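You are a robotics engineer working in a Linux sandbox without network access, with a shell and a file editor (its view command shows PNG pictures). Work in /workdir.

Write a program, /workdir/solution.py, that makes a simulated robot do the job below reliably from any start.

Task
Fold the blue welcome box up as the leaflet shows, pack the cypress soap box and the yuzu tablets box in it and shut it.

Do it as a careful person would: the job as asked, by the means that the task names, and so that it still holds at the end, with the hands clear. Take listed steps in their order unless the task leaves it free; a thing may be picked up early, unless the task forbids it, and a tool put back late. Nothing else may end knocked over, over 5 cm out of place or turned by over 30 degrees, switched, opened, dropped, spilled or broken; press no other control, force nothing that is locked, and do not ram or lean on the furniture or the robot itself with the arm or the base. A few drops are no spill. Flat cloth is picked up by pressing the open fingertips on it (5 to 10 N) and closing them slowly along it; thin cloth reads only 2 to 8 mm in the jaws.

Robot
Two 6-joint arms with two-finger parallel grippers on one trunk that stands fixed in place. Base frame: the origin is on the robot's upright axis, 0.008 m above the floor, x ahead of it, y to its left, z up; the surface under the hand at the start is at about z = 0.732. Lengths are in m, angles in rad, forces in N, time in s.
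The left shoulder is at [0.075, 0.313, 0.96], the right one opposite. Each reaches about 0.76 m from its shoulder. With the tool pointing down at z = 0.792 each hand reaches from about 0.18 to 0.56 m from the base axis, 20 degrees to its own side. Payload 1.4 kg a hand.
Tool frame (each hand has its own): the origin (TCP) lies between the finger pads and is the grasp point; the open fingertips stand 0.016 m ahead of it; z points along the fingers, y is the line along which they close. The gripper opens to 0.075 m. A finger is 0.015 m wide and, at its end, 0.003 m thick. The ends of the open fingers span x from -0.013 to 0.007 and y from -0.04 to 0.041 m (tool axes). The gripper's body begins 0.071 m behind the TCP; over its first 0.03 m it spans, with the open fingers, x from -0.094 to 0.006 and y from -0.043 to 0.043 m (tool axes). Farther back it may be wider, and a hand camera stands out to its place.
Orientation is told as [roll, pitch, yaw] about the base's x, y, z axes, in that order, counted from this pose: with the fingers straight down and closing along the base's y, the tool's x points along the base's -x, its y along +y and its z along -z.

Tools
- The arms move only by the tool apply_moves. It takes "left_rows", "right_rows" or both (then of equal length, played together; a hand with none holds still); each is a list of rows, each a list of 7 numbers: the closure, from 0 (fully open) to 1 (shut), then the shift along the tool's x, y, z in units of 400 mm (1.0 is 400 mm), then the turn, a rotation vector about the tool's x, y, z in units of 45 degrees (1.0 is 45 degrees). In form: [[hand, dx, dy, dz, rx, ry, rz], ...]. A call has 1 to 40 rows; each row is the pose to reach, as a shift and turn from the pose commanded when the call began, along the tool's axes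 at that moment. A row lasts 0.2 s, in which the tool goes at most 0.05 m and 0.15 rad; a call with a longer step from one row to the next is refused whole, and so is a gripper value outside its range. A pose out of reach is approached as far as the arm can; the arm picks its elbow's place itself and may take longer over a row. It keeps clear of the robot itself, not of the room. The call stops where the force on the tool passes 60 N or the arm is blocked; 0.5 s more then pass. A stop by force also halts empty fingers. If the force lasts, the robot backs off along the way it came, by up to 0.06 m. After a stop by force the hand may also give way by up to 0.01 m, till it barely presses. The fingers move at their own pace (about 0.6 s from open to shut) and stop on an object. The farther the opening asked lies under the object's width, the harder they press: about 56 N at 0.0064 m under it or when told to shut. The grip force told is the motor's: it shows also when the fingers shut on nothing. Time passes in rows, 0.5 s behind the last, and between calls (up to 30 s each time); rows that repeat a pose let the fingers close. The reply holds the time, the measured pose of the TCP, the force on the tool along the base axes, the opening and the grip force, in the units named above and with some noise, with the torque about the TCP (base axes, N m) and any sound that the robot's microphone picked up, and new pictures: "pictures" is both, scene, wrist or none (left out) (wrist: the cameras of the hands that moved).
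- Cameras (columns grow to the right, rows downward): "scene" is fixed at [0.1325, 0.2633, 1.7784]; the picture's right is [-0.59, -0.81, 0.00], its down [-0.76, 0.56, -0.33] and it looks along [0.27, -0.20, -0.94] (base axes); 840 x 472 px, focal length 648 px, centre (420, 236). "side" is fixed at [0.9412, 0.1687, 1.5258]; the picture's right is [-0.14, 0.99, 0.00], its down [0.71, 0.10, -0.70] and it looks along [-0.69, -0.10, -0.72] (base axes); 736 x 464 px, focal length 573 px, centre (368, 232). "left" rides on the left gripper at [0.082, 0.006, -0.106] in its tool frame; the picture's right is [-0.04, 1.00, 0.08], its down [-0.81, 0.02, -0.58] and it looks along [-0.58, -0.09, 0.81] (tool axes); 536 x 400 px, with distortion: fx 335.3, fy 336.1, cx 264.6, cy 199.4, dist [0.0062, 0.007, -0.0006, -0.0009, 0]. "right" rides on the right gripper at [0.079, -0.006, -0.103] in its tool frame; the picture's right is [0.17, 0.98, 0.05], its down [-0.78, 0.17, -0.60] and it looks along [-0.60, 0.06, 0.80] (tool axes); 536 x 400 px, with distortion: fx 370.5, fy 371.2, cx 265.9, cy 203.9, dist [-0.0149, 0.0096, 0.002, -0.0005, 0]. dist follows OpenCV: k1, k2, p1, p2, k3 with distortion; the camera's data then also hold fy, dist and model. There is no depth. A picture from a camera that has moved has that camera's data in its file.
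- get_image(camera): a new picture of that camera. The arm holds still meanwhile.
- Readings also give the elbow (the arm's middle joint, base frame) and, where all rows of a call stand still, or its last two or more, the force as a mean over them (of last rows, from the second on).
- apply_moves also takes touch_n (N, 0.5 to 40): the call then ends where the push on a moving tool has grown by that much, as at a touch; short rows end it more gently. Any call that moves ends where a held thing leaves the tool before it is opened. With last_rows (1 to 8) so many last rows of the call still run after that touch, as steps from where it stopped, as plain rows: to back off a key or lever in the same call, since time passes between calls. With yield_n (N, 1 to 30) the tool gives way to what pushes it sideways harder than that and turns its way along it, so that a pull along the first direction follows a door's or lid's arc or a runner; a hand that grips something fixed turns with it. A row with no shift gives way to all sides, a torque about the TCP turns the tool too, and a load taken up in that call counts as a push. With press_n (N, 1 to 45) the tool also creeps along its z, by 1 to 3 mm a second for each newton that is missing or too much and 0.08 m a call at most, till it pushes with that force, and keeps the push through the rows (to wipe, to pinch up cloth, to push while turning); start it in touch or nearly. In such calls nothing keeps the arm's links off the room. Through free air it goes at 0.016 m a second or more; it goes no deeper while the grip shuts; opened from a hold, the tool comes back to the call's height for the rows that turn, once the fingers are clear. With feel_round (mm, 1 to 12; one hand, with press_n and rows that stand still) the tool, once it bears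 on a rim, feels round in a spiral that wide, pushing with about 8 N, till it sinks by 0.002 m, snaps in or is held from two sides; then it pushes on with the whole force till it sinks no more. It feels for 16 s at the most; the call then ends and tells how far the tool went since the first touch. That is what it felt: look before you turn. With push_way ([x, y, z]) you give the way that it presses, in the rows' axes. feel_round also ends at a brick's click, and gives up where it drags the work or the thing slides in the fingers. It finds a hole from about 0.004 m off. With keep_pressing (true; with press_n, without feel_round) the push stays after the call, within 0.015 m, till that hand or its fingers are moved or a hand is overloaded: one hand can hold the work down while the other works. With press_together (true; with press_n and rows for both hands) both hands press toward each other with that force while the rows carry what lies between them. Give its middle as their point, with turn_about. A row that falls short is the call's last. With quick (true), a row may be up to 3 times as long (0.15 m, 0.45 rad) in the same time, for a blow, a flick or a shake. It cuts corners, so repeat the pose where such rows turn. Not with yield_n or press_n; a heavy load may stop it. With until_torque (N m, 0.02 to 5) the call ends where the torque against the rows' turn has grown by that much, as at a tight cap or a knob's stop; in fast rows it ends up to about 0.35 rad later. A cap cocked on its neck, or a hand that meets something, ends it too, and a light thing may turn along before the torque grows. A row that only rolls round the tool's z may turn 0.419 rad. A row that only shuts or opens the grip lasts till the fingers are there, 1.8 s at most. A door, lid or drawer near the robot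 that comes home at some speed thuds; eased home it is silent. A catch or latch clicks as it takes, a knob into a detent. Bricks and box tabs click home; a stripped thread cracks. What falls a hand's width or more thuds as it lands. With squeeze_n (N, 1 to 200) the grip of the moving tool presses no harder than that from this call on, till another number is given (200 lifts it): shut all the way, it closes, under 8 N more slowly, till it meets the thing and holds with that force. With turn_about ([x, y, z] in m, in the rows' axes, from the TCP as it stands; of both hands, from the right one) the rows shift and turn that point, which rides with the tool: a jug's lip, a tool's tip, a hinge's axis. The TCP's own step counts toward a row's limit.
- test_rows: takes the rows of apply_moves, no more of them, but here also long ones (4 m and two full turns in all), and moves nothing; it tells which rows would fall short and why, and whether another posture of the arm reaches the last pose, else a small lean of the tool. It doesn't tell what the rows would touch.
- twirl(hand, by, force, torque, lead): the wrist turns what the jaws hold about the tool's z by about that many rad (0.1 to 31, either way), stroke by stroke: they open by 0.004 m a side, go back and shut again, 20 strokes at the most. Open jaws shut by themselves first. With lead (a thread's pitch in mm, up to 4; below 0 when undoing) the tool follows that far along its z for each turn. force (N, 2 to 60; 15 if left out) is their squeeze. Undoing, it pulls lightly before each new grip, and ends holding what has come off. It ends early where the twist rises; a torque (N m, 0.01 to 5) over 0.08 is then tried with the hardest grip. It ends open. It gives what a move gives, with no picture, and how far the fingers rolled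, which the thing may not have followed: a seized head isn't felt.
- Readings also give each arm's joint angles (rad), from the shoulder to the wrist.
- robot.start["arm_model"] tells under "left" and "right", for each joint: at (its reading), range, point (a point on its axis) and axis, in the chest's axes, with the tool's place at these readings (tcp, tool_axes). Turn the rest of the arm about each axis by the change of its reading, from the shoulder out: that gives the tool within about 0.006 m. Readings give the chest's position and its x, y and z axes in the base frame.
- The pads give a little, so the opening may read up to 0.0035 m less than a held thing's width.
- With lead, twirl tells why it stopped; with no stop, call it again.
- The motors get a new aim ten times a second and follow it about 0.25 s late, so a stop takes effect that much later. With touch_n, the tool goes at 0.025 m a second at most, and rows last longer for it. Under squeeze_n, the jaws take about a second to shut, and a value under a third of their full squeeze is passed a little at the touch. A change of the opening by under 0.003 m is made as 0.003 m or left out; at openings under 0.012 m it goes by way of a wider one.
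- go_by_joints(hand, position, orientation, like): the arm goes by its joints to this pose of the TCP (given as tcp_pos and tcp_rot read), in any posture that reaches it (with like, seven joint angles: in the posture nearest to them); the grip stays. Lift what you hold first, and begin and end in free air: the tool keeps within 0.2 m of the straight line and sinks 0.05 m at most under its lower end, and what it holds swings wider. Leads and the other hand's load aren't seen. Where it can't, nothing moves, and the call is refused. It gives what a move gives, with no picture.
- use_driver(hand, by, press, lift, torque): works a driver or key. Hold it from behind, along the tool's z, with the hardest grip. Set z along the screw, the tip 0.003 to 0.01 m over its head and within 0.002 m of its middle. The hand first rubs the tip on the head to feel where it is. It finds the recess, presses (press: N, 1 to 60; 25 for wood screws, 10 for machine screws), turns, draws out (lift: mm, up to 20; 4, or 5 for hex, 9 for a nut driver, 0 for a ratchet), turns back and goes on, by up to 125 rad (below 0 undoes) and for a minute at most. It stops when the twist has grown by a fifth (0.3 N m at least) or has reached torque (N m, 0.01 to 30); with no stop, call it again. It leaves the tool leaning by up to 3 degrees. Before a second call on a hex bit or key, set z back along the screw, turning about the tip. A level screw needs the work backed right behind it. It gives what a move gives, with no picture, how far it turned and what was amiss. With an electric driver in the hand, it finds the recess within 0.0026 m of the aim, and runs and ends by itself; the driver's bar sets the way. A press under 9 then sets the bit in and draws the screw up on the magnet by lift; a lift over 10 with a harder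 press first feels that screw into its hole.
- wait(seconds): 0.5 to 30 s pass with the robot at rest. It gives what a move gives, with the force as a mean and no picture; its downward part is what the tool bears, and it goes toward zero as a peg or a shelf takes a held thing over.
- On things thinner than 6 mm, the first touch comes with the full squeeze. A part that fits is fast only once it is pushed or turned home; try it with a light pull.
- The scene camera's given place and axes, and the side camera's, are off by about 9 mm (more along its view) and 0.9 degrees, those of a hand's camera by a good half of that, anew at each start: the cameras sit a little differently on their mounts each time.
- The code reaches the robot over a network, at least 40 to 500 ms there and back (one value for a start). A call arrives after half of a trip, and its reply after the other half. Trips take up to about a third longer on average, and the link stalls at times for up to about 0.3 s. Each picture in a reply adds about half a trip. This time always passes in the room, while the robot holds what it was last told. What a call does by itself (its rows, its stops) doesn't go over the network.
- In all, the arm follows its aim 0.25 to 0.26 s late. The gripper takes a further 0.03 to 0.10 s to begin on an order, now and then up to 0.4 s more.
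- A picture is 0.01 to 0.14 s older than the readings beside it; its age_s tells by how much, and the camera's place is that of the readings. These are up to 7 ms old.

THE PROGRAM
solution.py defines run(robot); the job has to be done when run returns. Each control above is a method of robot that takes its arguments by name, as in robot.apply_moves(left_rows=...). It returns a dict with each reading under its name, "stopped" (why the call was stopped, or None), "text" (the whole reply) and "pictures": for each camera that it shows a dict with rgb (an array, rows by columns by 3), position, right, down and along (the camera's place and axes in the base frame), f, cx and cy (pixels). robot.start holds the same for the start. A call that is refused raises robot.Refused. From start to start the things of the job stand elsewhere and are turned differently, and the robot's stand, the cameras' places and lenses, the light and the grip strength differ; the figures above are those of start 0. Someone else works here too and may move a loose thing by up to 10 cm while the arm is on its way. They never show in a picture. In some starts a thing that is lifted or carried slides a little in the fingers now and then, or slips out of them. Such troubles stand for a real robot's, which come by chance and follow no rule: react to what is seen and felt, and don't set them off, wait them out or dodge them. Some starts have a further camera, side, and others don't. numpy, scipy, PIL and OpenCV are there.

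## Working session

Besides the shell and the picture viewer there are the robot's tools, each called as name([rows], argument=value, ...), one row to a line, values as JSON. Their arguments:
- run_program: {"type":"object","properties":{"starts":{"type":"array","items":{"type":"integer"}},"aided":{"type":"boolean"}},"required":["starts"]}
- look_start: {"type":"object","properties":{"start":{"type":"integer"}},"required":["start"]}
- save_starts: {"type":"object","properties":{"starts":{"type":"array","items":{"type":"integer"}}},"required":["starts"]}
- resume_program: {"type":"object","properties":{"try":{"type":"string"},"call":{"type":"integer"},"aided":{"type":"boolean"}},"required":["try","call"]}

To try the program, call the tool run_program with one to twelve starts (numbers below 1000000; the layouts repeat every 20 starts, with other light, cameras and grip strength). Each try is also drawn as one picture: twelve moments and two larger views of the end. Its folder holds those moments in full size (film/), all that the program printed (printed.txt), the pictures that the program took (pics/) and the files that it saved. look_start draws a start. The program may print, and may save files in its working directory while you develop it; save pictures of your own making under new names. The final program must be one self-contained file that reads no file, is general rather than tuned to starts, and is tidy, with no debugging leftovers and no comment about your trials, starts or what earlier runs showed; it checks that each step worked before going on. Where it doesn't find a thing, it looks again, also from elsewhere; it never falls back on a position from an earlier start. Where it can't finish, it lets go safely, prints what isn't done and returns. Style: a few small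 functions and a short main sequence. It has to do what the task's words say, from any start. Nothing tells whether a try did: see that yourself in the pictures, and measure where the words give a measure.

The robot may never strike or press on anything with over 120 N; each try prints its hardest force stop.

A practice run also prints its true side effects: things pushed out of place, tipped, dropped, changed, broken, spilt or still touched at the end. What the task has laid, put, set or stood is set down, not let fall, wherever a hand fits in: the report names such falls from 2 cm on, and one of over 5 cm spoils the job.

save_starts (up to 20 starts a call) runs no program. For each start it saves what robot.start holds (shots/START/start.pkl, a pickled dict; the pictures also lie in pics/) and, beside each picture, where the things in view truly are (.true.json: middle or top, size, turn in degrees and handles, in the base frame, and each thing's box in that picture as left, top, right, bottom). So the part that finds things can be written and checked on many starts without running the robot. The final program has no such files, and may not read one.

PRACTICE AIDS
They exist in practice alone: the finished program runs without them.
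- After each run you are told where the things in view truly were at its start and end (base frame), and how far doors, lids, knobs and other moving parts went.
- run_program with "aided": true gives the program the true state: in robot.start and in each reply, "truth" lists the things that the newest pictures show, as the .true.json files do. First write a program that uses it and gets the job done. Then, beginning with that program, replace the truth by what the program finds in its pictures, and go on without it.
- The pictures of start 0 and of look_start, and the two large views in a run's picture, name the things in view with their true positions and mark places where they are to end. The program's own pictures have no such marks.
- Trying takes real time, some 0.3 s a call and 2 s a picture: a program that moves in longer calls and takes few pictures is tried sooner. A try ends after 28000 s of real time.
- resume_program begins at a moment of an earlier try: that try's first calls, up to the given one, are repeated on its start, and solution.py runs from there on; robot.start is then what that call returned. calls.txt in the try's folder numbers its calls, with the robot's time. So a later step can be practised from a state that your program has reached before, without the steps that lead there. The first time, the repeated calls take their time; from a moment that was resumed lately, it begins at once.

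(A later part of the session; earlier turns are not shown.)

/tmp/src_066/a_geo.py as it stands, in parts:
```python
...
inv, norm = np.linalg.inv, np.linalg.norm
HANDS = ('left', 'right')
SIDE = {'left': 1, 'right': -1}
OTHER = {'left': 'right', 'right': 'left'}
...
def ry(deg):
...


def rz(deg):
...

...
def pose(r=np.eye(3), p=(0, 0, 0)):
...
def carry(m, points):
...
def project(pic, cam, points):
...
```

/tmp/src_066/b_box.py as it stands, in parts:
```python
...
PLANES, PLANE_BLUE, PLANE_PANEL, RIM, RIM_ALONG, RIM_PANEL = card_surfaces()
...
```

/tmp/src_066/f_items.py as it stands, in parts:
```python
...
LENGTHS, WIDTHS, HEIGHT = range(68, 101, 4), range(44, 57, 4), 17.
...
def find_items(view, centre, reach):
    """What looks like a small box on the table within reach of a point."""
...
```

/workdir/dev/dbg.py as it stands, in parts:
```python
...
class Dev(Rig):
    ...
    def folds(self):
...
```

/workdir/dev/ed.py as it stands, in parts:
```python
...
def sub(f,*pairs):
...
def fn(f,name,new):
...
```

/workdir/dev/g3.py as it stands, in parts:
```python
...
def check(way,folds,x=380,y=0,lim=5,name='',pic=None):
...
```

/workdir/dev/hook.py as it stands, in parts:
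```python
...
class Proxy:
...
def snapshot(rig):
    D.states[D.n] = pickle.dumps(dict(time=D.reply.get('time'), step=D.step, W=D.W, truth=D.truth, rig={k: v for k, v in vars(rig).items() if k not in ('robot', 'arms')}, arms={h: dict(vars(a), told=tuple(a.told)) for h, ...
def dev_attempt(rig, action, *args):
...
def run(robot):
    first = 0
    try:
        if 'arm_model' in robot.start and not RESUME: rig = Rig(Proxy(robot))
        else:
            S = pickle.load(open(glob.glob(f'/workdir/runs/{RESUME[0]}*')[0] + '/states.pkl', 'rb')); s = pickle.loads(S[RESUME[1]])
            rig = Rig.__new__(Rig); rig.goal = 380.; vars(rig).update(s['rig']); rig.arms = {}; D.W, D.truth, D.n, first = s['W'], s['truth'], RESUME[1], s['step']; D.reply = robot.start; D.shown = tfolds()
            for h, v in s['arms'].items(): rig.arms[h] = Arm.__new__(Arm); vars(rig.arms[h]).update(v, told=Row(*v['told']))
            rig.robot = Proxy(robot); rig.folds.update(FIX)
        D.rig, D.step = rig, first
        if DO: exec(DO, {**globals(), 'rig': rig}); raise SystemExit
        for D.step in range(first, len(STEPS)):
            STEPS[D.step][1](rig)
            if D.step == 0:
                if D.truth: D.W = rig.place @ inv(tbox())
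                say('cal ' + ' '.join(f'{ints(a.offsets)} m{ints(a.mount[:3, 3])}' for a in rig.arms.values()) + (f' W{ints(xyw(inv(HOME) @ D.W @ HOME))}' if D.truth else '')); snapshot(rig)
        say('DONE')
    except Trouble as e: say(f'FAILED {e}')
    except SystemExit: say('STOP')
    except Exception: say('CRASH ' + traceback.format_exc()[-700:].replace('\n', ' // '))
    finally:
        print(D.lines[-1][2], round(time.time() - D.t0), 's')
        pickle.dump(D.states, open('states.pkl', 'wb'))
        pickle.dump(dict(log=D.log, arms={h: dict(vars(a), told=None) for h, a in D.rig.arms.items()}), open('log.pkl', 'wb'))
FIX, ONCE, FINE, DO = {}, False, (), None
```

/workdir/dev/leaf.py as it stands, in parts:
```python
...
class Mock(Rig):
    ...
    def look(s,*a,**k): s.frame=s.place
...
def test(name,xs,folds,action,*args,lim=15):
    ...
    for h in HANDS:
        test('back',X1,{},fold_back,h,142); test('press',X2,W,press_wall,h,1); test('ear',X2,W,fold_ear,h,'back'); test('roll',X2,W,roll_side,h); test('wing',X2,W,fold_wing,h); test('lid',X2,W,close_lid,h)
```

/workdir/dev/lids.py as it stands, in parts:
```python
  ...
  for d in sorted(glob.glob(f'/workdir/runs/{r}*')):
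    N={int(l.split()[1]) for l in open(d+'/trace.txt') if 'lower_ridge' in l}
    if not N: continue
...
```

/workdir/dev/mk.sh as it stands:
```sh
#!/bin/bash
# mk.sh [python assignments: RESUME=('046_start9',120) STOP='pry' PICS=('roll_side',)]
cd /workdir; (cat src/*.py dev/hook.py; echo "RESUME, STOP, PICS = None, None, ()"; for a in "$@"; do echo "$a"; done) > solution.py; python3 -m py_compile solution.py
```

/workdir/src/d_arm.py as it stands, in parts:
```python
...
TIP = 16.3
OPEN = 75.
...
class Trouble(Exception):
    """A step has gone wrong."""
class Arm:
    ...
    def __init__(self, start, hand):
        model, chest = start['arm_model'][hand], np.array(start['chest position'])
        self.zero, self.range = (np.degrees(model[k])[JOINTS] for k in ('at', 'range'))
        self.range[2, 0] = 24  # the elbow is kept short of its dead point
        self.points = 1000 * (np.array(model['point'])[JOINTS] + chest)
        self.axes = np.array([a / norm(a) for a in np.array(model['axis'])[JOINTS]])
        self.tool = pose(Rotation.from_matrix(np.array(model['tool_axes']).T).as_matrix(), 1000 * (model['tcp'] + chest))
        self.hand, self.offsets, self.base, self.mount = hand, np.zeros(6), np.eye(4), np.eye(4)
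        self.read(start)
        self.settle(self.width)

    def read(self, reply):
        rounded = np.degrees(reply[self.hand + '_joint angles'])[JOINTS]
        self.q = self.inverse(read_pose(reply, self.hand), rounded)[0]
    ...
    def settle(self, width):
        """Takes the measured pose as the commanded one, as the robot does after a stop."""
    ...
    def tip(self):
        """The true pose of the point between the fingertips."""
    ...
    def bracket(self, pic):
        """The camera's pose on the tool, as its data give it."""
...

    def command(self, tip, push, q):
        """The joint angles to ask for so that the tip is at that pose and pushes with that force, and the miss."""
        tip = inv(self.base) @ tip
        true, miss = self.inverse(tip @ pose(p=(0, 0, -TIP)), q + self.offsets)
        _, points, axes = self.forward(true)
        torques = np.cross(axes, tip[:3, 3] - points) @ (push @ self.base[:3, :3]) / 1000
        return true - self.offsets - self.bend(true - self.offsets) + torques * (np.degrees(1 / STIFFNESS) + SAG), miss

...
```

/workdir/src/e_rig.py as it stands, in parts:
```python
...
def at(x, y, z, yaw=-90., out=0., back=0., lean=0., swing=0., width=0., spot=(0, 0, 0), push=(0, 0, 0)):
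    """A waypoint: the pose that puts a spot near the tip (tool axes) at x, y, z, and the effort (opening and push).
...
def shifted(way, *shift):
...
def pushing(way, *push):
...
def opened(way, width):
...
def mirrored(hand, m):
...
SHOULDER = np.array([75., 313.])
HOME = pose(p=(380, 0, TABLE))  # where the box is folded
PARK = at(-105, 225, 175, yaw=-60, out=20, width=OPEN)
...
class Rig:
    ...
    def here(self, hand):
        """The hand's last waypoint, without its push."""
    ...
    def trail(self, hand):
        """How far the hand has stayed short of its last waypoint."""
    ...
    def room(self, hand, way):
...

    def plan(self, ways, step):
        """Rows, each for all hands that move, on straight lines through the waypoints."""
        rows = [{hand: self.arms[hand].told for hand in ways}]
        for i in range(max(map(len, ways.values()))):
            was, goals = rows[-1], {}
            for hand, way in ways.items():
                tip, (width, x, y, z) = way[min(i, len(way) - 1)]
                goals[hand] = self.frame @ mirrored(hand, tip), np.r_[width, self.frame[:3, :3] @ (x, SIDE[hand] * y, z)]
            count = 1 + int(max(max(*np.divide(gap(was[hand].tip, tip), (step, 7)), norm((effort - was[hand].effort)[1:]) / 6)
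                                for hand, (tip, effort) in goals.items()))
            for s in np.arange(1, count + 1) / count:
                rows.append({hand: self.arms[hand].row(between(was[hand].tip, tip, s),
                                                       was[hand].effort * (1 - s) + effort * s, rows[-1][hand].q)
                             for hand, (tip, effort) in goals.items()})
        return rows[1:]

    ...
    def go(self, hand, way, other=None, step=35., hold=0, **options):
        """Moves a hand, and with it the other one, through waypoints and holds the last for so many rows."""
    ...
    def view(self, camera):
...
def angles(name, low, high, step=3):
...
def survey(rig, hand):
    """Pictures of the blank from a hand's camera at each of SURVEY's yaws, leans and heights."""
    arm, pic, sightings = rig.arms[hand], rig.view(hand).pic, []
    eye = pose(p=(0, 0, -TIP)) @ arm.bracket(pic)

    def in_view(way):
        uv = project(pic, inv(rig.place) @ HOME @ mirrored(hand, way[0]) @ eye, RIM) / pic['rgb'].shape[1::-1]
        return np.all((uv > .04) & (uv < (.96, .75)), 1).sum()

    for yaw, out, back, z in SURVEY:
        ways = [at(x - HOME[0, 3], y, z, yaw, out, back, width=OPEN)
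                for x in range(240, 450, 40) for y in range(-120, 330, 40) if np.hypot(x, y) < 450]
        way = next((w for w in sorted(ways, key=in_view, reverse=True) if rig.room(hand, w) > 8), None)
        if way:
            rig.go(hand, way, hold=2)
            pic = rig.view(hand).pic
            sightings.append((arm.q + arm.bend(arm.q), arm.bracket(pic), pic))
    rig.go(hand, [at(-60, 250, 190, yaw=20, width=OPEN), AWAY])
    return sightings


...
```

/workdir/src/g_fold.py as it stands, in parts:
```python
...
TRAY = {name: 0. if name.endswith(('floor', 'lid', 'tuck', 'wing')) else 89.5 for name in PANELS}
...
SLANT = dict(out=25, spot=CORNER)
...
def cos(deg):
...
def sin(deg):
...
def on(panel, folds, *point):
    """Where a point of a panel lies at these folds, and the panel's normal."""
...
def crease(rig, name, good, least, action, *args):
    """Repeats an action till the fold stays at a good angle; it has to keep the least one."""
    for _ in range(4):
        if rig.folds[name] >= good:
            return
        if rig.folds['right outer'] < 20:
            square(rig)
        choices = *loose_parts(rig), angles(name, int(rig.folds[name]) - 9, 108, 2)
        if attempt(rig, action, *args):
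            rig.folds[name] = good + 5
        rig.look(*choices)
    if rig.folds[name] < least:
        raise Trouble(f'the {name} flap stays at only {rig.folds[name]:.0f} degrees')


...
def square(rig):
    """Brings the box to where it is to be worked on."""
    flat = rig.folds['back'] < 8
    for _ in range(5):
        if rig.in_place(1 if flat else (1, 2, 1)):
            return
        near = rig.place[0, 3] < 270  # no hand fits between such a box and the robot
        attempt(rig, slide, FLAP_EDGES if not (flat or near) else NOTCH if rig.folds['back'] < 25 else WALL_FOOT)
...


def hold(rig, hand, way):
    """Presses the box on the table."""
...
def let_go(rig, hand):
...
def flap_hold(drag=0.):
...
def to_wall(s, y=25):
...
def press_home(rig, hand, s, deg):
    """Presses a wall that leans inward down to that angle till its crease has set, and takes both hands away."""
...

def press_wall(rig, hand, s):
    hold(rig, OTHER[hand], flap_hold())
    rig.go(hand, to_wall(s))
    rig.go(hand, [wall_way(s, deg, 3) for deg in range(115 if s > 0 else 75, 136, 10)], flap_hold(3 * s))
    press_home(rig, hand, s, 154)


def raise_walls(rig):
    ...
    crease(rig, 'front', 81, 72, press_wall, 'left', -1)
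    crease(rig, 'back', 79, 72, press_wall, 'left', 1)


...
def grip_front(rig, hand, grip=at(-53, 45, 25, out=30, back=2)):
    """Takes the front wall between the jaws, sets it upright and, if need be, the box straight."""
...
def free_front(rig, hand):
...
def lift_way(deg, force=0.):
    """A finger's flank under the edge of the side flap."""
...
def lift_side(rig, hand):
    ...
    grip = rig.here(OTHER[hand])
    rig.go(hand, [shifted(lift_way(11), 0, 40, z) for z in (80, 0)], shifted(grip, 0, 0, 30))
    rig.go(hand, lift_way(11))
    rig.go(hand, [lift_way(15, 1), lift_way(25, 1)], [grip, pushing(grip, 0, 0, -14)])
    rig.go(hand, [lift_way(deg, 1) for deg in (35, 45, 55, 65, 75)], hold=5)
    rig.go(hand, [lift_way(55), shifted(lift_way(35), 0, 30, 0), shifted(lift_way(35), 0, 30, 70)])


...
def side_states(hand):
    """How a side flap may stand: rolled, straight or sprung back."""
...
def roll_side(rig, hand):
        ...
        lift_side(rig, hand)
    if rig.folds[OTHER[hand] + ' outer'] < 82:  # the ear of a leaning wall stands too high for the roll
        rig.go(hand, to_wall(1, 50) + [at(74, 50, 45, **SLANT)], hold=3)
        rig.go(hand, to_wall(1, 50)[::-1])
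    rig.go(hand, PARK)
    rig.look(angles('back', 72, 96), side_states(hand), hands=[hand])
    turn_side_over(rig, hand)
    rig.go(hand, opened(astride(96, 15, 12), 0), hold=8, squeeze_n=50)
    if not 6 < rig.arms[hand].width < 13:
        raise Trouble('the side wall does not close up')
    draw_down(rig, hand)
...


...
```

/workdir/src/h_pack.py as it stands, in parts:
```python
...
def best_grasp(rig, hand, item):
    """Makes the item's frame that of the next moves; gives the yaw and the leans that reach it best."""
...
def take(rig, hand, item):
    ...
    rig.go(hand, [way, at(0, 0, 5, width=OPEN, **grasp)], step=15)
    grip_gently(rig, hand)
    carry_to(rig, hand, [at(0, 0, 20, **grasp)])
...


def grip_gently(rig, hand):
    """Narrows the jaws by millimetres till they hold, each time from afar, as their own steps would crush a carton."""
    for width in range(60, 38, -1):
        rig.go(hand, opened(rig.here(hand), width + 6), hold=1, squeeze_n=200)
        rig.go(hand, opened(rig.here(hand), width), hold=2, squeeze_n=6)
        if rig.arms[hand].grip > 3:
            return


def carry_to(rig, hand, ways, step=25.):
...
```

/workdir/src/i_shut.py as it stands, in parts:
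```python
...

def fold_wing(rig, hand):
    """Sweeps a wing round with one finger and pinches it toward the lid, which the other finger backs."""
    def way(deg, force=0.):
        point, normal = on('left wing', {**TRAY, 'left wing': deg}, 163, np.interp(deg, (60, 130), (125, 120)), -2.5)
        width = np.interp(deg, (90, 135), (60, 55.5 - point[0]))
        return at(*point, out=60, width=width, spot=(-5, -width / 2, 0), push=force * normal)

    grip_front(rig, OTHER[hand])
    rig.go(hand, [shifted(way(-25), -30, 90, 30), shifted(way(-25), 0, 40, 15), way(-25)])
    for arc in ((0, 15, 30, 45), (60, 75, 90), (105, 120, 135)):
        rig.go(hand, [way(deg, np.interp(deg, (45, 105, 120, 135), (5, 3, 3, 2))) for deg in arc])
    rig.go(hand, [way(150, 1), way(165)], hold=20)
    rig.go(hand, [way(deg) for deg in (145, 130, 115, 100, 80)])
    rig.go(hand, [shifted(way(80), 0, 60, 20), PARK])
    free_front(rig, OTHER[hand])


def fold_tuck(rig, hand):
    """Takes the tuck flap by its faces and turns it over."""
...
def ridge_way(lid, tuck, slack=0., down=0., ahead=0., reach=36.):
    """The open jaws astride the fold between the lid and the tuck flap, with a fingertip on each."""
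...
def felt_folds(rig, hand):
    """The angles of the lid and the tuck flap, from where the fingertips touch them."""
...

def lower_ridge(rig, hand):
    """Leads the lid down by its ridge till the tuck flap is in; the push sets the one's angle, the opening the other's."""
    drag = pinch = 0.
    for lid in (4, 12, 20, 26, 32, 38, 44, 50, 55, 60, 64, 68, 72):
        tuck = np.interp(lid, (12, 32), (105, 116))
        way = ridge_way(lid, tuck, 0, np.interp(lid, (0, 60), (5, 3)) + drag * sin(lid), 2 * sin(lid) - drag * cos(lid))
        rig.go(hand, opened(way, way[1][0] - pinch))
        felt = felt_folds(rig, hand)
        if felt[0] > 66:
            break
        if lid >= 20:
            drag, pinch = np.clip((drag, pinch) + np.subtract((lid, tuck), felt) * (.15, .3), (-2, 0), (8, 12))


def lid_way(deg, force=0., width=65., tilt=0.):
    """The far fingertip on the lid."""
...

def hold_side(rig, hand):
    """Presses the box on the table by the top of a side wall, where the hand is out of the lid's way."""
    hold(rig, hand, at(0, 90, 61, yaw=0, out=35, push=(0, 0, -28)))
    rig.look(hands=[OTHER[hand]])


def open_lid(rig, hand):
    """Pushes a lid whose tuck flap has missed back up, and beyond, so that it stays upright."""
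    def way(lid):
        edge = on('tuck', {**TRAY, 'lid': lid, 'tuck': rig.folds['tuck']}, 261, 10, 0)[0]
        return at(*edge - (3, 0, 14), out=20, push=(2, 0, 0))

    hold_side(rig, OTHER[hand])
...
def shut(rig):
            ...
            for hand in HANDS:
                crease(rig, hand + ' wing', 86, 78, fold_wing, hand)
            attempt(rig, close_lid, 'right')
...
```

```bash
cd /workdir && cp -r src keep/src_094 && cat dev/ed.py && python3 - <<'EOF'
exec(open('/workdir/dev/ed.py').read())
# --- camera data kept with the arm
sub('d_arm',("""        self.read(start)
        self.settle(self.width)
""","""        self.read(start)
        self.settle(self.width)
        self.lens = start['pictures'][hand]
        self.eye = pose(p=(0, 0, -TIP)) @ self.bracket(self.lens)
"""),("""    def command(self, tip, push, q):""","""    def sees(self, tip, points):
        \"\"\"How many of the points the camera has in view at that pose of the tip.\"\"\"
        uv = project(self.lens, tip @ self.eye, points) / self.lens['rgb'].shape[1::-1]
        return np.all((uv > .04) & (uv < (.96, .75)), 1).sum()

    def command(self, tip, push, q):"""))
sub('e_rig',("""    def plan(self, ways, step):""","""    def sees(self, hand, way, points):
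        return self.arms[hand].sees(self.frame @ mirrored(hand, way[0]), points)

    def plan(self, ways, step):"""),
("""    arm, pic, sightings = rig.arms[hand], rig.view(hand).pic, []
    eye = pose(p=(0, 0, -TIP)) @ arm.bracket(pic)

    def in_view(way):
        uv = project(pic, inv(rig.place) @ HOME @ mirrored(hand, way[0]) @ eye, RIM) / pic['rgb'].shape[1::-1]
        return np.all((uv > .04) & (uv < (.96, .75)), 1).sum()

""","""    arm, rim, sightings = rig.arms[hand], carry(rig.place, RIM), []
"""),("""        way = next((w for w in sorted(ways, key=in_view, reverse=True) if rig.room(hand, w) > 8), None)
""","""        ways.sort(key=lambda w: -rig.sees(hand, w, rim))
        way = next((w for w in ways if rig.room(hand, w) > 8), None)
"""))
fn('h_pack','take','''def look_closely(rig, hand, item, ways, reach):
    """Finds a small box anew from the first of these waypoints that shows all of it, drawn back as far as that needs."""
    corners = carry(item.place, list(product((-52, 52), (-32, 32), (0, HEIGHT))))
    ways = [shifted(way, *back * way[0][:2, 0], 0) for back in range(0, 61, 10) for way in ways]
    rig.go(hand, max(ways, key=lambda way: (min(3, rig.room(hand, way)), rig.sees(hand, way, corners))), hold=1)
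    found = find_items(rig.view(hand), item.place[:3, 3], reach)
    if not found:
        raise Trouble('a small box is no longer where it was')
    return found[0]


def take(rig, hand, item):
    """Grips a small box across its width, looking at it twice on the way down; gives the hand's lean."""
    x, y = item.place[:2, 3] - SHOULDER * (1, SIDE[hand])
    rig.frame = pose(rz(np.degrees(np.arctan2(y, x))), item.place[:3, 3])
    high = [at(-45 - 1.5 * lean, 0, 130, yaw=0, lean=lean, width=OPEN) for lean in (0, 10, 20, 30)]
    item = look_closely(rig, hand, item, high, 120)
    item = look_closely(rig, hand, item, [at(0, 0, 60, width=OPEN, **best_grasp(rig, hand, item))], 25)
    grasp = best_grasp(rig, hand, item)
    rig.go(hand, [at(0, 0, z, width=OPEN, **grasp) for z in (60, 5)], step=15)
    grip_gently(rig, hand)
    carry_to(rig, hand, [at(0, 0, 20, **grasp)])
    return grasp['lean']
''')
fn('h_pack','grip_gently','''def grip_gently(rig, hand):
    """Narrows the jaws bit by bit till they hold, each time from afar, as their own steps would crush a carton."""
    for width in np.arange(58, 40, -.25):
        rig.go(hand, opened(rig.here(hand), width + 6), hold=1, squeeze_n=200)
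        rig.go(hand, opened(rig.here(hand), width), hold=2, squeeze_n=3)
        if rig.arms[hand].grip > 2.3:
            return
''')
fn('g_fold','fold_back','''def back_way(deg, force=0.):
    """A finger behind the lid's wing; while that is low, it also bears on the wing's edge, turned away from the leaflet."""
    reach, drop = np.interp(deg, (40, 70, 90, 130, 170), (148, 145, 145, 132, 130)), np.interp(deg, (90, 130), (15, 0))
    swing = np.interp(deg, (40, 70), (20, 0))
    return at(51.5 + reach * cos(deg), 98, reach * sin(deg) - drop, out=50 - swing / 5, swing=swing,
              push=force * ry(-deg) @ (np.interp(deg, (30, 54), (-3, 0)), 0, 1))


def fold_back(rig, hand, end):
    """Swings the back wall to that angle, by the lid."""
    if rig.folds['back'] < 32:
        start, under = 14, [(160, 175, 110), (184, 160, 20), (206, 98, 18), (189, 98, 18)]
    else:
        start, under = 30, [(120, 210, 110), (160, 180, 40), (186, 98, 40)]
    hold(rig, OTHER[hand], flap_hold())
    rig.go(hand, [at(*p, out=46, swing=20) for p in ((30, 210, 140), *under)])
    rig.go(hand, [back_way(deg, 1.5) for deg in range(start, end + 1, 8)], hold=25)
    rig.go(hand, [back_way(deg) for deg in np.linspace(end, .8 * end - 42, 8)])
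    rig.go(hand, [at(120, 210, rig.here(hand)[0][2, 3] + 17, out=50), at(80, 215, 150, out=45), PARK])
    let_go(rig, OTHER[hand])
''')
sub('g_fold',("""    for _ in range(4):
        if rig.folds[name] >= good:""","""    for _ in range(5):
        if rig.folds[name] >= good:"""),
("""def press_wall(rig, hand, s):
""","""def press_wall(rig, hand, s):
    \"\"\"Presses a wall far over, and yet farther if that has been done before.\"\"\"
"""),("press_home(rig, hand, s, 154)","press_home(rig, hand, s, 154 if rig.folds['back' if s > 0 else 'front'] < 79 else 160)"),
("crease(rig, 'back', 79, 72, press_wall","crease(rig, 'back', 82.5, 76, press_wall"),
("""    rig.go(hand, [shifted(lift_way(11), 0, 40, z) for z in (80, 0)], shifted(grip, 0, 0, 30))
    rig.go(hand, lift_way(11))
    rig.go(hand, [lift_way(15, 1), lift_way(25, 1)], [grip, pushing(grip, 0, 0, -14)])
""","""    rig.go(hand, [shifted(lift_way(12.5), 0, 40, z) for z in (80, 0)], shifted(grip, 0, 0, 36))
    rig.go(hand, lift_way(12.5), step=15)
    rig.go(hand, [lift_way(15, 1), lift_way(25, 1)], [grip, pushing(grip, 0, 0, -14)], step=10)
"""),
("""    if rig.folds[OTHER[hand] + ' outer'] < 82:  # the ear of a leaning wall stands too high for the roll
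        rig.go(hand, to_wall(1, 50) + [at(74, 50, 45, **SLANT)], hold=3)
        rig.go(hand, to_wall(1, 50)[::-1])
    rig.go(hand, PARK)
    rig.look(angles('back', 72, 96), side_states(hand), hands=[hand])
""","""    if rig.folds[OTHER[hand] + ' outer'] < 82:  # the ear of a leaning wall stands too high for the roll
        upright = [at(120, 210, 135, out=50), *(back_way(deg) for deg in (58, 70, 84, 97))]
        rig.go(hand, upright, hold=3)
        rig.go(hand, upright[::-1], step=15)
    rig.go(hand, PARK)
    rig.look(angles('back', 66, 96), side_states(hand), hands=[hand])
    if rig.folds['back'] < 77:
        raise Trouble('the back wall leans too far')
"""))
fn('i_shut','fold_wing','''def fold_wing(rig, hand):
    """Sweeps a wing round with one finger and pinches it toward the lid, which the other finger backs."""
    def way(deg, force=0., inset=0.):
        reach = np.interp(deg, (60, 130), (125, 120)) - inset
        point, normal = on('left wing', {**TRAY, 'left wing': deg}, 163, reach, -2.5)
        width = np.interp(deg, (90, 135), (60, 55.5 - point[0]))
        return at(*point, out=60, width=width, spot=(-5, -width / 2, 0), push=force * normal * (deg > now - 10))

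    now = rig.folds[hand + ' wing']
    grip_front(rig, OTHER[hand])
    rig.go(hand, [shifted(way(-25), -30, 90, 30), shifted(way(-25), 0, 40, 15), way(-25)])
    for arc in ((0, 15, 30, 45), (60, 75, 90), (105, 120, 135)):
        rig.go(hand, [way(deg, np.interp(deg, (45, 105, 120, 135), (5, 3, 3, 2)), 4 * (now > 60)) for deg in arc])
    rig.go(hand, [way(150, 1), way(167)], hold=20)
    rig.go(hand, [way(deg, 0, 7) for deg in (145, 130, 115, 100, 80)])
    rig.go(hand, [shifted(way(80), 0, 60, 20), PARK])
    free_front(rig, OTHER[hand])
''')
fn('i_shut','lower_ridge','''def lower_ridge(rig, hand):
    """Leads the lid down by its ridge till the tuck flap is in; the push sets the one's angle, the opening the other's."""
    lid, drag, pinch = 4., 0., 0.
    for _ in range(24):
        tuck = np.interp(lid, (12, 32), (105, 116))
        way = ridge_way(lid, tuck, 0, np.interp(lid, (0, 60), (5, 3)) + drag * sin(lid), 2 * sin(lid) - drag * cos(lid))
        rig.go(hand, opened(way, way[1][0] - pinch))
        felt = felt_folds(rig, hand)
        if felt[0] > 66 or lid > 70:
            return
        if lid >= 20:
            drag, pinch = np.clip((drag, pinch) + np.subtract((lid, tuck), felt) * (.15, .3), (-2, 0), (14, 12))
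        lid = np.clip(felt[0] + 13, lid, lid + np.interp(lid, (12, 20, 44, 60), (8, 6, 6, 4)))  # waits for a lid that sticks
    raise Trouble('the lid does not come down')
''')
fn('i_shut','hold_side','''def hold_side(rig, hand):
    """Presses the box on the table by the top of a side wall, out of the lid's way; lightly first, in case of a miss."""
    for y in (89.5, 86.5, 92.5):
        top = at(0, y, 61, yaw=0, out=40, width=OPEN, spot=(0, -OPEN / 2, 0))
        hold(rig, hand, pushing(top, 0, 0, -9))
        if rig.trail(hand)[2] < 7:
            rig.go(hand, [pushing(top, 0, 0, -force) for force in range(12, 29, 2)])
            rig.look(hands=[OTHER[hand]])
            return
        let_go(rig, hand)
    raise Trouble('the finger does not find the top of the side wall')
''')
sub('i_shut',("hand + ' wing', 86, 78","hand + ' wing', 89, 78"))
EOF
dev/mk.sh && python3 - <<'EOF'
__name__='x'
exec(open('/workdir/dev/leaf.py').read())
top = at(0, 89.5, 61, yaw=0, out=40, width=OPEN, spot=(0, -OPEN / 2, 0))
print(carry(top[0],[(0,s*37.5,0) for s in(-1,1)]))
for x,y in ((370,0),(370,20),(395,-20)):
  for lid in (0,45,80,90): check(top,{**TRAY,'lid':lid,'left wing':90,'right wing':90,'tuck':100},x,y,name=f'{x},{y} lid {lid}')
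E={f'{h} {w} ear':86 for h in HANDS for w in('front','back')}
for b,d in ((66,58),(70,70),(84,84),(92,97)): check(back_way(d),{'back':b,'front':88,'left outer':33,**E},name=f'  {b} {d}',lim=15)
print(back_way(14,1.5)[0][:3,3],back_way(14,1.5)[1],back_way(90,1.5)[1])
W=dict(back=82,front=82)
for h in HANDS: test('roll',[390]*20,W,roll_side,h)
EOF
```

```text
import re
def sub(f,*pairs):
    p=f'/workdir/src/{f}.py' if '/' not in f else f; s=open(p).read()
    for a,b in pairs:
        assert s.count(a)==1,(a,s.count(a)); s=s.replace(a,b)
    open(p,'w').write(s)
def fn(f,name,new):
    p=f'/workdir/src/{f}.py'; s=open(p).read()
    m=re.search(r'^( *)def '+name+r'\([^\n]*\n(?:\1 [^\n]*\n|\n(?=\1 ))*',s,re.M)
    open(p,'w').write(s[:m.start()]+new.lstrip('\n')+(s[m.end():] if new else s[m.end():].lstrip('\n')))
[[  0.   89.5  61. ]
 [  0.  147.   12.8]]
370,0 lid 0 lo/tip 2 lt/tip -0 li/tip 1   
370,0 lid 45 lw/tip 4 lo/tip 2 lt/tip -0 li/tip 1   
370,0 lid 80 lw/tip 5 lo/tip 2 lt/tip -0 li/tip 1   
370,0 lid 90 lid/tip 5 lw/tip 4 lo/tip 2 lt/tip -0 li/tip 1   
370,20 lid 0 lo/tip 2 lt/tip -0 li/tip 1   
370,20 lid 45 lw/tip 4 lo/tip 2 lt/tip -0 li/tip 1   
370,20 lid 80 lw/tip 5 lo/tip 2 lt/tip -0 li/tip 1   
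370,20 lid 90 lid/tip 5 lw/tip 4 lo/tip 2 lt/tip -0 li/tip 1   
395,-20 lid 0 lo/tip 2 lt/tip -0 li/tip 1   
395,-20 lid 45 lw/tip 4 lo/tip 2 lt/tip -0 li/tip 1   
395,-20 lid 80 lw/tip 5 lo/tip 2 lt/tip -0 li/tip 1   
395,-20 lid 90 lid/tip 5 lw/tip 4 lo/tip 2 lt/tip -0 li/tip 1   
  66 58 lid/tip 12 lw/fing 5   
  70 70 lid/tip 12 lw/tip -2   
  84 84 lid/tip 12 lw/tip -2   
  92 97 lid/tip 12 lw/fing 4   
[195.1  98.   20.8] [ 0.  -4.7  0.   0.4] [ 0.  -1.5  0.   0. ]
roll ('left',) 
roll ('right',) 
```

```bash
cd /workdir && python3 - <<'EOF'
exec(open('/workdir/dev/ed.py').read())
sub('i_shut',(", 4 * (now > 60))",")"))
sub('/workdir/dev/hook.py',("dict(vars(a), told=tuple(a.told))","dict(vars(a), told=tuple(a.told), lens=dict(a.lens, rgb=np.zeros((*a.lens['rgb'].shape[:2], 0))))"),
("            rig.robot = Proxy(robot); rig.folds.update(FIX)\n","""            rig.robot = Proxy(robot); rig.folds.update(FIX)
            for h, a in rig.arms.items():
                if not hasattr(a, 'lens'): a.lens = rig.view(h).pic; a.eye = pose(p=(0, 0, -TIP)) @ a.bracket(a.lens)
"""))
EOF
dev/mk.sh "RESUME=('094_start49',514)"
```

```text
(no output)
```

resume_program(try="094_start49", call=514, aided=true)

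```text
start 49: the program ran to its end; ended at 1081 s after 57 calls; force stops 0; side effects: none; picture: runs/096_start49/film.png
truly, at the start (base frame, m): blue welcome box middle [0.345, 0.054, 0.749], turned -93.0 degrees; cypress soap box middle [0.515, -0.247, 0.757], turned 140.0 degrees; blue welcome box inside top [0.349, 0.054, 0.751], turned -93.0 degrees; yuzu tablets box middle [0.573, 0.34, 0.756], turned 129.0 degrees; blue welcome box right front ear middle [0.26, -0.054, 0.749], turned to -0.0 degrees (shut 90.0, open 0.0); blue welcome box right outer wall middle [0.338, -0.068, 0.749], turned to -0.0 degrees (shut 90.0, open 0.0); blue welcome box right wall top middle [0.336, -0.101, 0.749], turned to -0.0 degrees (shut 90.0, open 0.0); blue welcome box right inner wall middle [0.334, -0.132, 0.749], turned to -0.0 degrees (shut 90.0, open 0.0); blue welcome box front wall middle [0.265, 0.059, 0.749], turned to 0.0 degrees (shut 90.0, open 0.0); blue welcome box right back ear middle [0.418, -0.063, 0.749], turned to 0.0 degrees (shut 90.0, open 0.0); blue welcome box back wall middle [0.426, 0.049, 0.749], turned to -0.0 degrees (shut 90.0, open 0.0); blue welcome box left inner wall middle [0.356, 0.24, 0.749], turned to -0.0 degrees (shut 90.0, open 0.0); blue welcome box right lid wing middle [0.499, -0.058, 0.749], turned to 0.0 degrees (shut 90.0, open 0.0); blue welcome box left front ear middle [0.273, 0.171, 0.749], turned to -0.0 degrees (shut 90.0, open 0.0); blue welcome box left wall top middle [0.354, 0.208, 0.749], turned to -0.0 degrees (shut 90.0, open 0.0); blue welcome box left outer wall middle [0.352, 0.176, 0.749], turned to -0.0 degrees (shut 90.0, open 0.0)
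truly, at the end (base frame, m): blue welcome box middle [0.392, -0.008, 0.749], turned -86.0 degrees; cypress soap box middle [0.403, -0.008, 0.76], turned -86.0 degrees; blue welcome box inside top [0.396, -0.008, 0.751], turned -86.0 degrees; yuzu tablets box middle [0.405, -0.012, 0.778], turned 95.0 degrees; blue welcome box right wall top middle [0.399, -0.098, 0.807], turned to 92.2 degrees (shut 90.0, open 0.0); blue welcome box left wall top middle [0.385, 0.081, 0.807], turned to 92.9 degrees (shut 90.0, open 0.0); blue welcome box right front ear middle [0.37, -0.101, 0.777], turned to 89.4 degrees (shut 90.0, open 0.0); blue welcome box left front ear middle [0.356, 0.079, 0.777], turned to 89.4 degrees (shut 90.0, open 0.0); blue welcome box right outer wall middle [0.399, -0.102, 0.778], turned to 89.5 degrees (shut 90.0, open 0.0); blue welcome box right inner wall middle [0.399, -0.095, 0.779], turned to 87.1 degrees (shut 90.0, open 0.0); blue welcome box left outer wall middle [0.385, 0.085, 0.778], turned to 89.5 degrees (shut 90.0, open 0.0); blue welcome box right lid wing middle [0.399, -0.088, 0.784], turned to 94.9 degrees (shut 90.0, open 0.0); blue welcome box left inner wall middle [0.386, 0.078, 0.779], turned to 86.4 degrees (shut 90.0, open 0.0); blue welcome box left lid wing middle [0.387, 0.073, 0.784], turned to 91.4 degrees (shut 90.0, open 0.0); blue welcome box right back ear middle [0.427, -0.096, 0.776], turned to 89.5 degrees (shut 90.0, open 0.0); blue welcome box left back ear middle [0.414, 0.084, 0.776], turned to 89.5 degrees (shut 90.0, open 0.0)
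truly, parts that move: blue welcome box right front ear turns from 90 (shut) to 0 (open) degrees: -0 at the start, -13.8 to 153 on the way, 89.4 at the end; blue welcome box right outer wall turns from 90 (shut) to 0 (open) degrees: -0 at the start, -0.7 to 90.4 on the way, 89.5 at the end; blue welcome box right wall top turns from 90 (shut) to 0 (open) degrees: -0 at the start, -0.5 to 98.4 on the way, 92.2 at the end; blue welcome box right inner wall turns from 90 (shut) to 0 (open) degrees: -0 at the start, -0 to 111.2 on the way, 87.1 at the end; blue welcome box front wall turns from 90 (shut) to 0 (open) degrees: 0 at the start, 0 to 144.7 on the way, 89.3 at the end; blue welcome box right back ear turns from 90 (shut) to 0 (open) degrees: 0 at the start, -7.9 to 149.1 on the way, 89.5 at the end; blue welcome box back wall turns from 90 (shut) to 0 (open) degrees: -0 at the start, -0 to 141 on the way, 91.2 at the end; blue welcome box left inner wall turns from 90 (shut) to 0 (open) degrees: -0 at the start, -0 to 110.2 on the way, 86.4 at the end
DONE 1247 s
```

```bash
cd /workdir && grep -v "grip_front\|park\|free_front\|fold_tuck" runs/096*/trace.txt | cut -c1-110; dev/mk.sh "RESUME=('094_start55',140)" "STOP='slide'"
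```

```text
0 516 fold_wing right
0 522   look 383,-4,0 e0,1,0 front88+2 back90-0 lfe89+0 lbe89+0 lw91+0 lo90+0 lt93-3 li86+3 rfe89+0 rbe89+0 rw
1 523 fold_wing+10 || r 103,122,109 e0,0,0
1 524 fold_wing+12 || r 53,117,107 e-1,1,-2
1 525 fold_wing+12 rw=99|| r 38,80,113 e-4,-7,4
1 526 fold_wing+12 rw=137|| r 43,61,111 e4,1,2
1 527 fold_wing+13 rw=160|| r 48,54,109 e0,6,1
1 528 fold_wing+14 rw=95|| r 48,93,109 e-1,0,0
1 529 fold_wing+15 || r -105,226,174 e0,1,-1
0 535   look 384,-4,1 e0,2,1 rw95+2
0 535 close_lid right
1 536 hold+3 || l 0,117,52 e0,-1,4
1 537 hold+4 || l -1,119,33 e-1,1,-4
1 538 hold_side+6 || l -3,119,29 e-3,1,-8
0 540   look 383,-4,1 e-1,2,1 
1 547 close_lid+7 || r 61,3,201 e0,-1,1
1 548 close_lid+8 lid=7 tuck=83|| r 39,7,160 e-3,3,-3
1 549 lower_ridge+6 lid=13 tuck=96|| r 23,8,149 e-7,4,-1
1 550 lower_ridge+6 lid=21 tuck=98|| r 11,7,140 e-7,4,-3
1 551 lower_ridge+6 lid=30 tuck=96|| r 1,8,130 e-9,4,-3
1 552 lower_ridge+6 lid=34|box 0,-3,0| r -4,9,124 e-9,5,-1
1 553 lower_ridge+6 lid=38 tuck=102|box 1,-3,0| r -8,9,120 e-7,5,2
1 554 lower_ridge+6 lid=43 tuck=109|box 1,-3,0| r -12,9,113 e-5,6,1
1 555 lower_ridge+6 lid=50 tuck=112|box 1,-3,0| r -17,10,105 e-5,6,0
1 556 lower_ridge+6 lid=56|box 1,-3,1| r -20,10,98 e-4,6,-1
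1 557 lower_ridge+6 lid=62|box 2,-3,1| r -24,10,90 e-4,6,-2
1 558 lower_ridge+6 lid=67|box 2,-3,1| r -25,10,84 e-3,6,-3
1 559 lower_ridge+6 lid=70 tuck=104|box 4,-3,2| r -26,11,79 e-2,7,-2
1 560 close_lid+10 lid=75 tuck=101|box 4,-3,2| r -30,7,71 e-2,3,-3
1 561 close_lid+11 lid=79 tuck=99|box 4,-3,2| r -35,7,68 e-2,3,-6
1 562 close_lid+12 lid=83 tuck=96|box 4,-3,2| r -42,7,69 e4,3,-5
1 563 press_lid+2 lid=91 tuck=88|box 4,-3,2| r -43,6,59 e3,2,-5
1 564 press_lid+3 |box 4,-3,2| r -44,6,58 e3,2,-7
1 565 press_lid+4 |box 4,-3,2| r -47,7,76 e-1,3,-3
1 566 press_lid+5 |box 4,-3,2| r -46,8,161 e0,4,-4
1 567 let_go+1 |box 3,-4,2| l -2,169,147 e-2,1,0
0 568   c 11,-1,-90 z3 t0 y 13,-5,91 z22 t0
0 571   look 387,-8,4 e0,0,1 lid91-0 tuck88+1
0 571 DONE
```

resume_program(try="094_start55", call=140, aided=true)

```text
start 55: the program ran to its end; ended at 235 s after 13 calls; force stops 0; side effects: none; picture: runs/097_start55/film.png
truly, at the start (base frame, m): blue welcome box middle [0.337, 0.101, 0.732], turned -66.0 degrees; cypress soap box middle [0.565, -0.192, 0.74], turned 124.0 degrees; blue welcome box inside top [0.34, 0.103, 0.733], turned -66.0 degrees; yuzu tablets box middle [0.494, 0.434, 0.738], turned 10.0 degrees; blue welcome box left inner wall middle [0.261, 0.271, 0.732], turned to -0.0 degrees (shut 90.0, open 0.0); blue welcome box left wall top middle [0.274, 0.242, 0.732], turned to -0.0 degrees (shut 90.0, open 0.0); blue welcome box left outer wall middle [0.287, 0.213, 0.732], turned to -0.0 degrees (shut 90.0, open 0.0); blue welcome box left back ear middle [0.363, 0.236, 0.732], turned to 0.0 degrees (shut 90.0, open 0.0); blue welcome box left lid wing middle [0.441, 0.26, 0.732], turned to 0.0 degrees (shut 90.0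, open 0.0); blue welcome box left front ear middle [0.219, 0.171, 0.732], turned to -0.0 degrees (shut 90.0, open 0.0); blue welcome box right inner wall middle [0.413, -0.069, 0.732], turned to -0.0 degrees (shut 90.0, open 0.0); blue pyjama top middle [0.518, 0.754, 0.764], its own corners (two of the hem, then the upper outer ends) [[0.564, 0.663, 0.734], [0.553, 0.754, 0.732], [0.579, 0.832, 0.734], [0.429, 0.706, 0.731]], the middle of its top edge [0.464, 0.841, 0.741], 23% lying open
truly, at the end (base frame, m): blue welcome box middle [0.279, -0.005, 0.732], turned -91.0 degrees; cypress soap box middle [0.546, -0.239, 0.74], turned -179.0 degrees; blue welcome box inside top [0.283, -0.005, 0.733], turned -91.0 degrees; yuzu tablets box middle [0.494, 0.434, 0.738], turned 10.0 degrees; blue welcome box left inner wall middle [0.281, 0.181, 0.732], turned to 0.0 degrees (shut 90.0, open 0.0); blue welcome box right inner wall middle [0.277, -0.191, 0.732], turned to 0.5 degrees (shut 90.0, open 0.0); blue welcome box left wall top middle [0.28, 0.15, 0.732], turned to 0.1 degrees (shut 90.0, open 0.0); blue welcome box right wall top middle [0.277, -0.16, 0.732], turned to -0.5 degrees (shut 90.0, open 0.0); blue welcome box left outer wall middle [0.28, 0.118, 0.732], turned to 0.0 degrees (shut 90.0, open 0.0); blue welcome box left lid wing middle [0.409, 0.097, 0.808], turned to 1.4 degrees (shut 90.0, open 0.0); blue welcome box right lid wing middle [0.407, -0.109, 0.807], turned to 0.0 degrees (shut 90.0, open 0.0); blue welcome box right outer wall middle [0.278, -0.127, 0.732], turned to 0.0 degrees (shut 90.0, open 0.0); blue welcome box left back ear middle [0.351, 0.107, 0.751], turned to 0.1 degrees (shut 90.0, open 0.0); blue welcome box right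 back ear middle [0.349, -0.118, 0.751], turned to -0.0 degrees (shut 90.0, open 0.0); blue welcome box left front ear middle [0.201, 0.108, 0.732], turned to 0.2 degrees (shut 90.0, open 0.0); blue welcome box right front ear middle [0.199, -0.116, 0.732], turned to 0.0 degrees (shut 90.0, open 0.0)
truly, parts that move: blue welcome box left inner wall turns from 90 (shut) to 0 (open) degrees: -0 at the start, -0 to -0 on the way, 0 at the end; blue welcome box left wall top turns from 90 (shut) to 0 (open) degrees: -0 at the start, -0 to 0.1 on the way, 0.1 at the end; blue welcome box left outer wall turns from 90 (shut) to 0 (open) degrees: -0 at the start, -0 to 0.1 on the way, 0 at the end; blue welcome box left back ear turns from 90 (shut) to 0 (open) degrees: 0 at the start, 0 to 6.8 on the way, 0.1 at the end; blue welcome box left lid wing turns from 90 (shut) to 0 (open) degrees: 0 at the start, 0 to 7.1 on the way, 1.4 at the end; blue welcome box left front ear turns from 90 (shut) to 0 (open) degrees: -0 at the start, -0 to 0.2 on the way, 0.2 at the end; blue welcome box right inner wall turns from 90 (shut) to 0 (open) degrees: -0 at the start, -0 to 0.6 on the way, 0.5 at the end; blue welcome box back wall turns from 90 (shut) to 0 (open) degrees: -0 at the start, -0 to 43.8 on the way, 43.8 at the end
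STOP 203 s
```

```bash
cd /workdir && grep -v "park\|hold\|let_go" runs/097*/trace.txt | cut -c1-110 | head -20
```

```text
0 142 fold_back left 94
1 145 fold_back+7 || l 199,100,22 e10,2,4
1 146 fold_back+8 lid=9 lw=7|| l 49,98,133 e7,0,3
1 147 fold_back+9 back=44 lid=1 lw=1|| l 175,99,69 e-1,1,3
1 148 fold_back+10 || l -103,227,177 e2,2,2
0 153   look 280,2,-1 e0,0,0 back44-0
0 153 STOP
```

```bash
cd /workdir
cat src/*.py > keep/sol_098.py; dev/mk.sh
```

```text
(no output)
```

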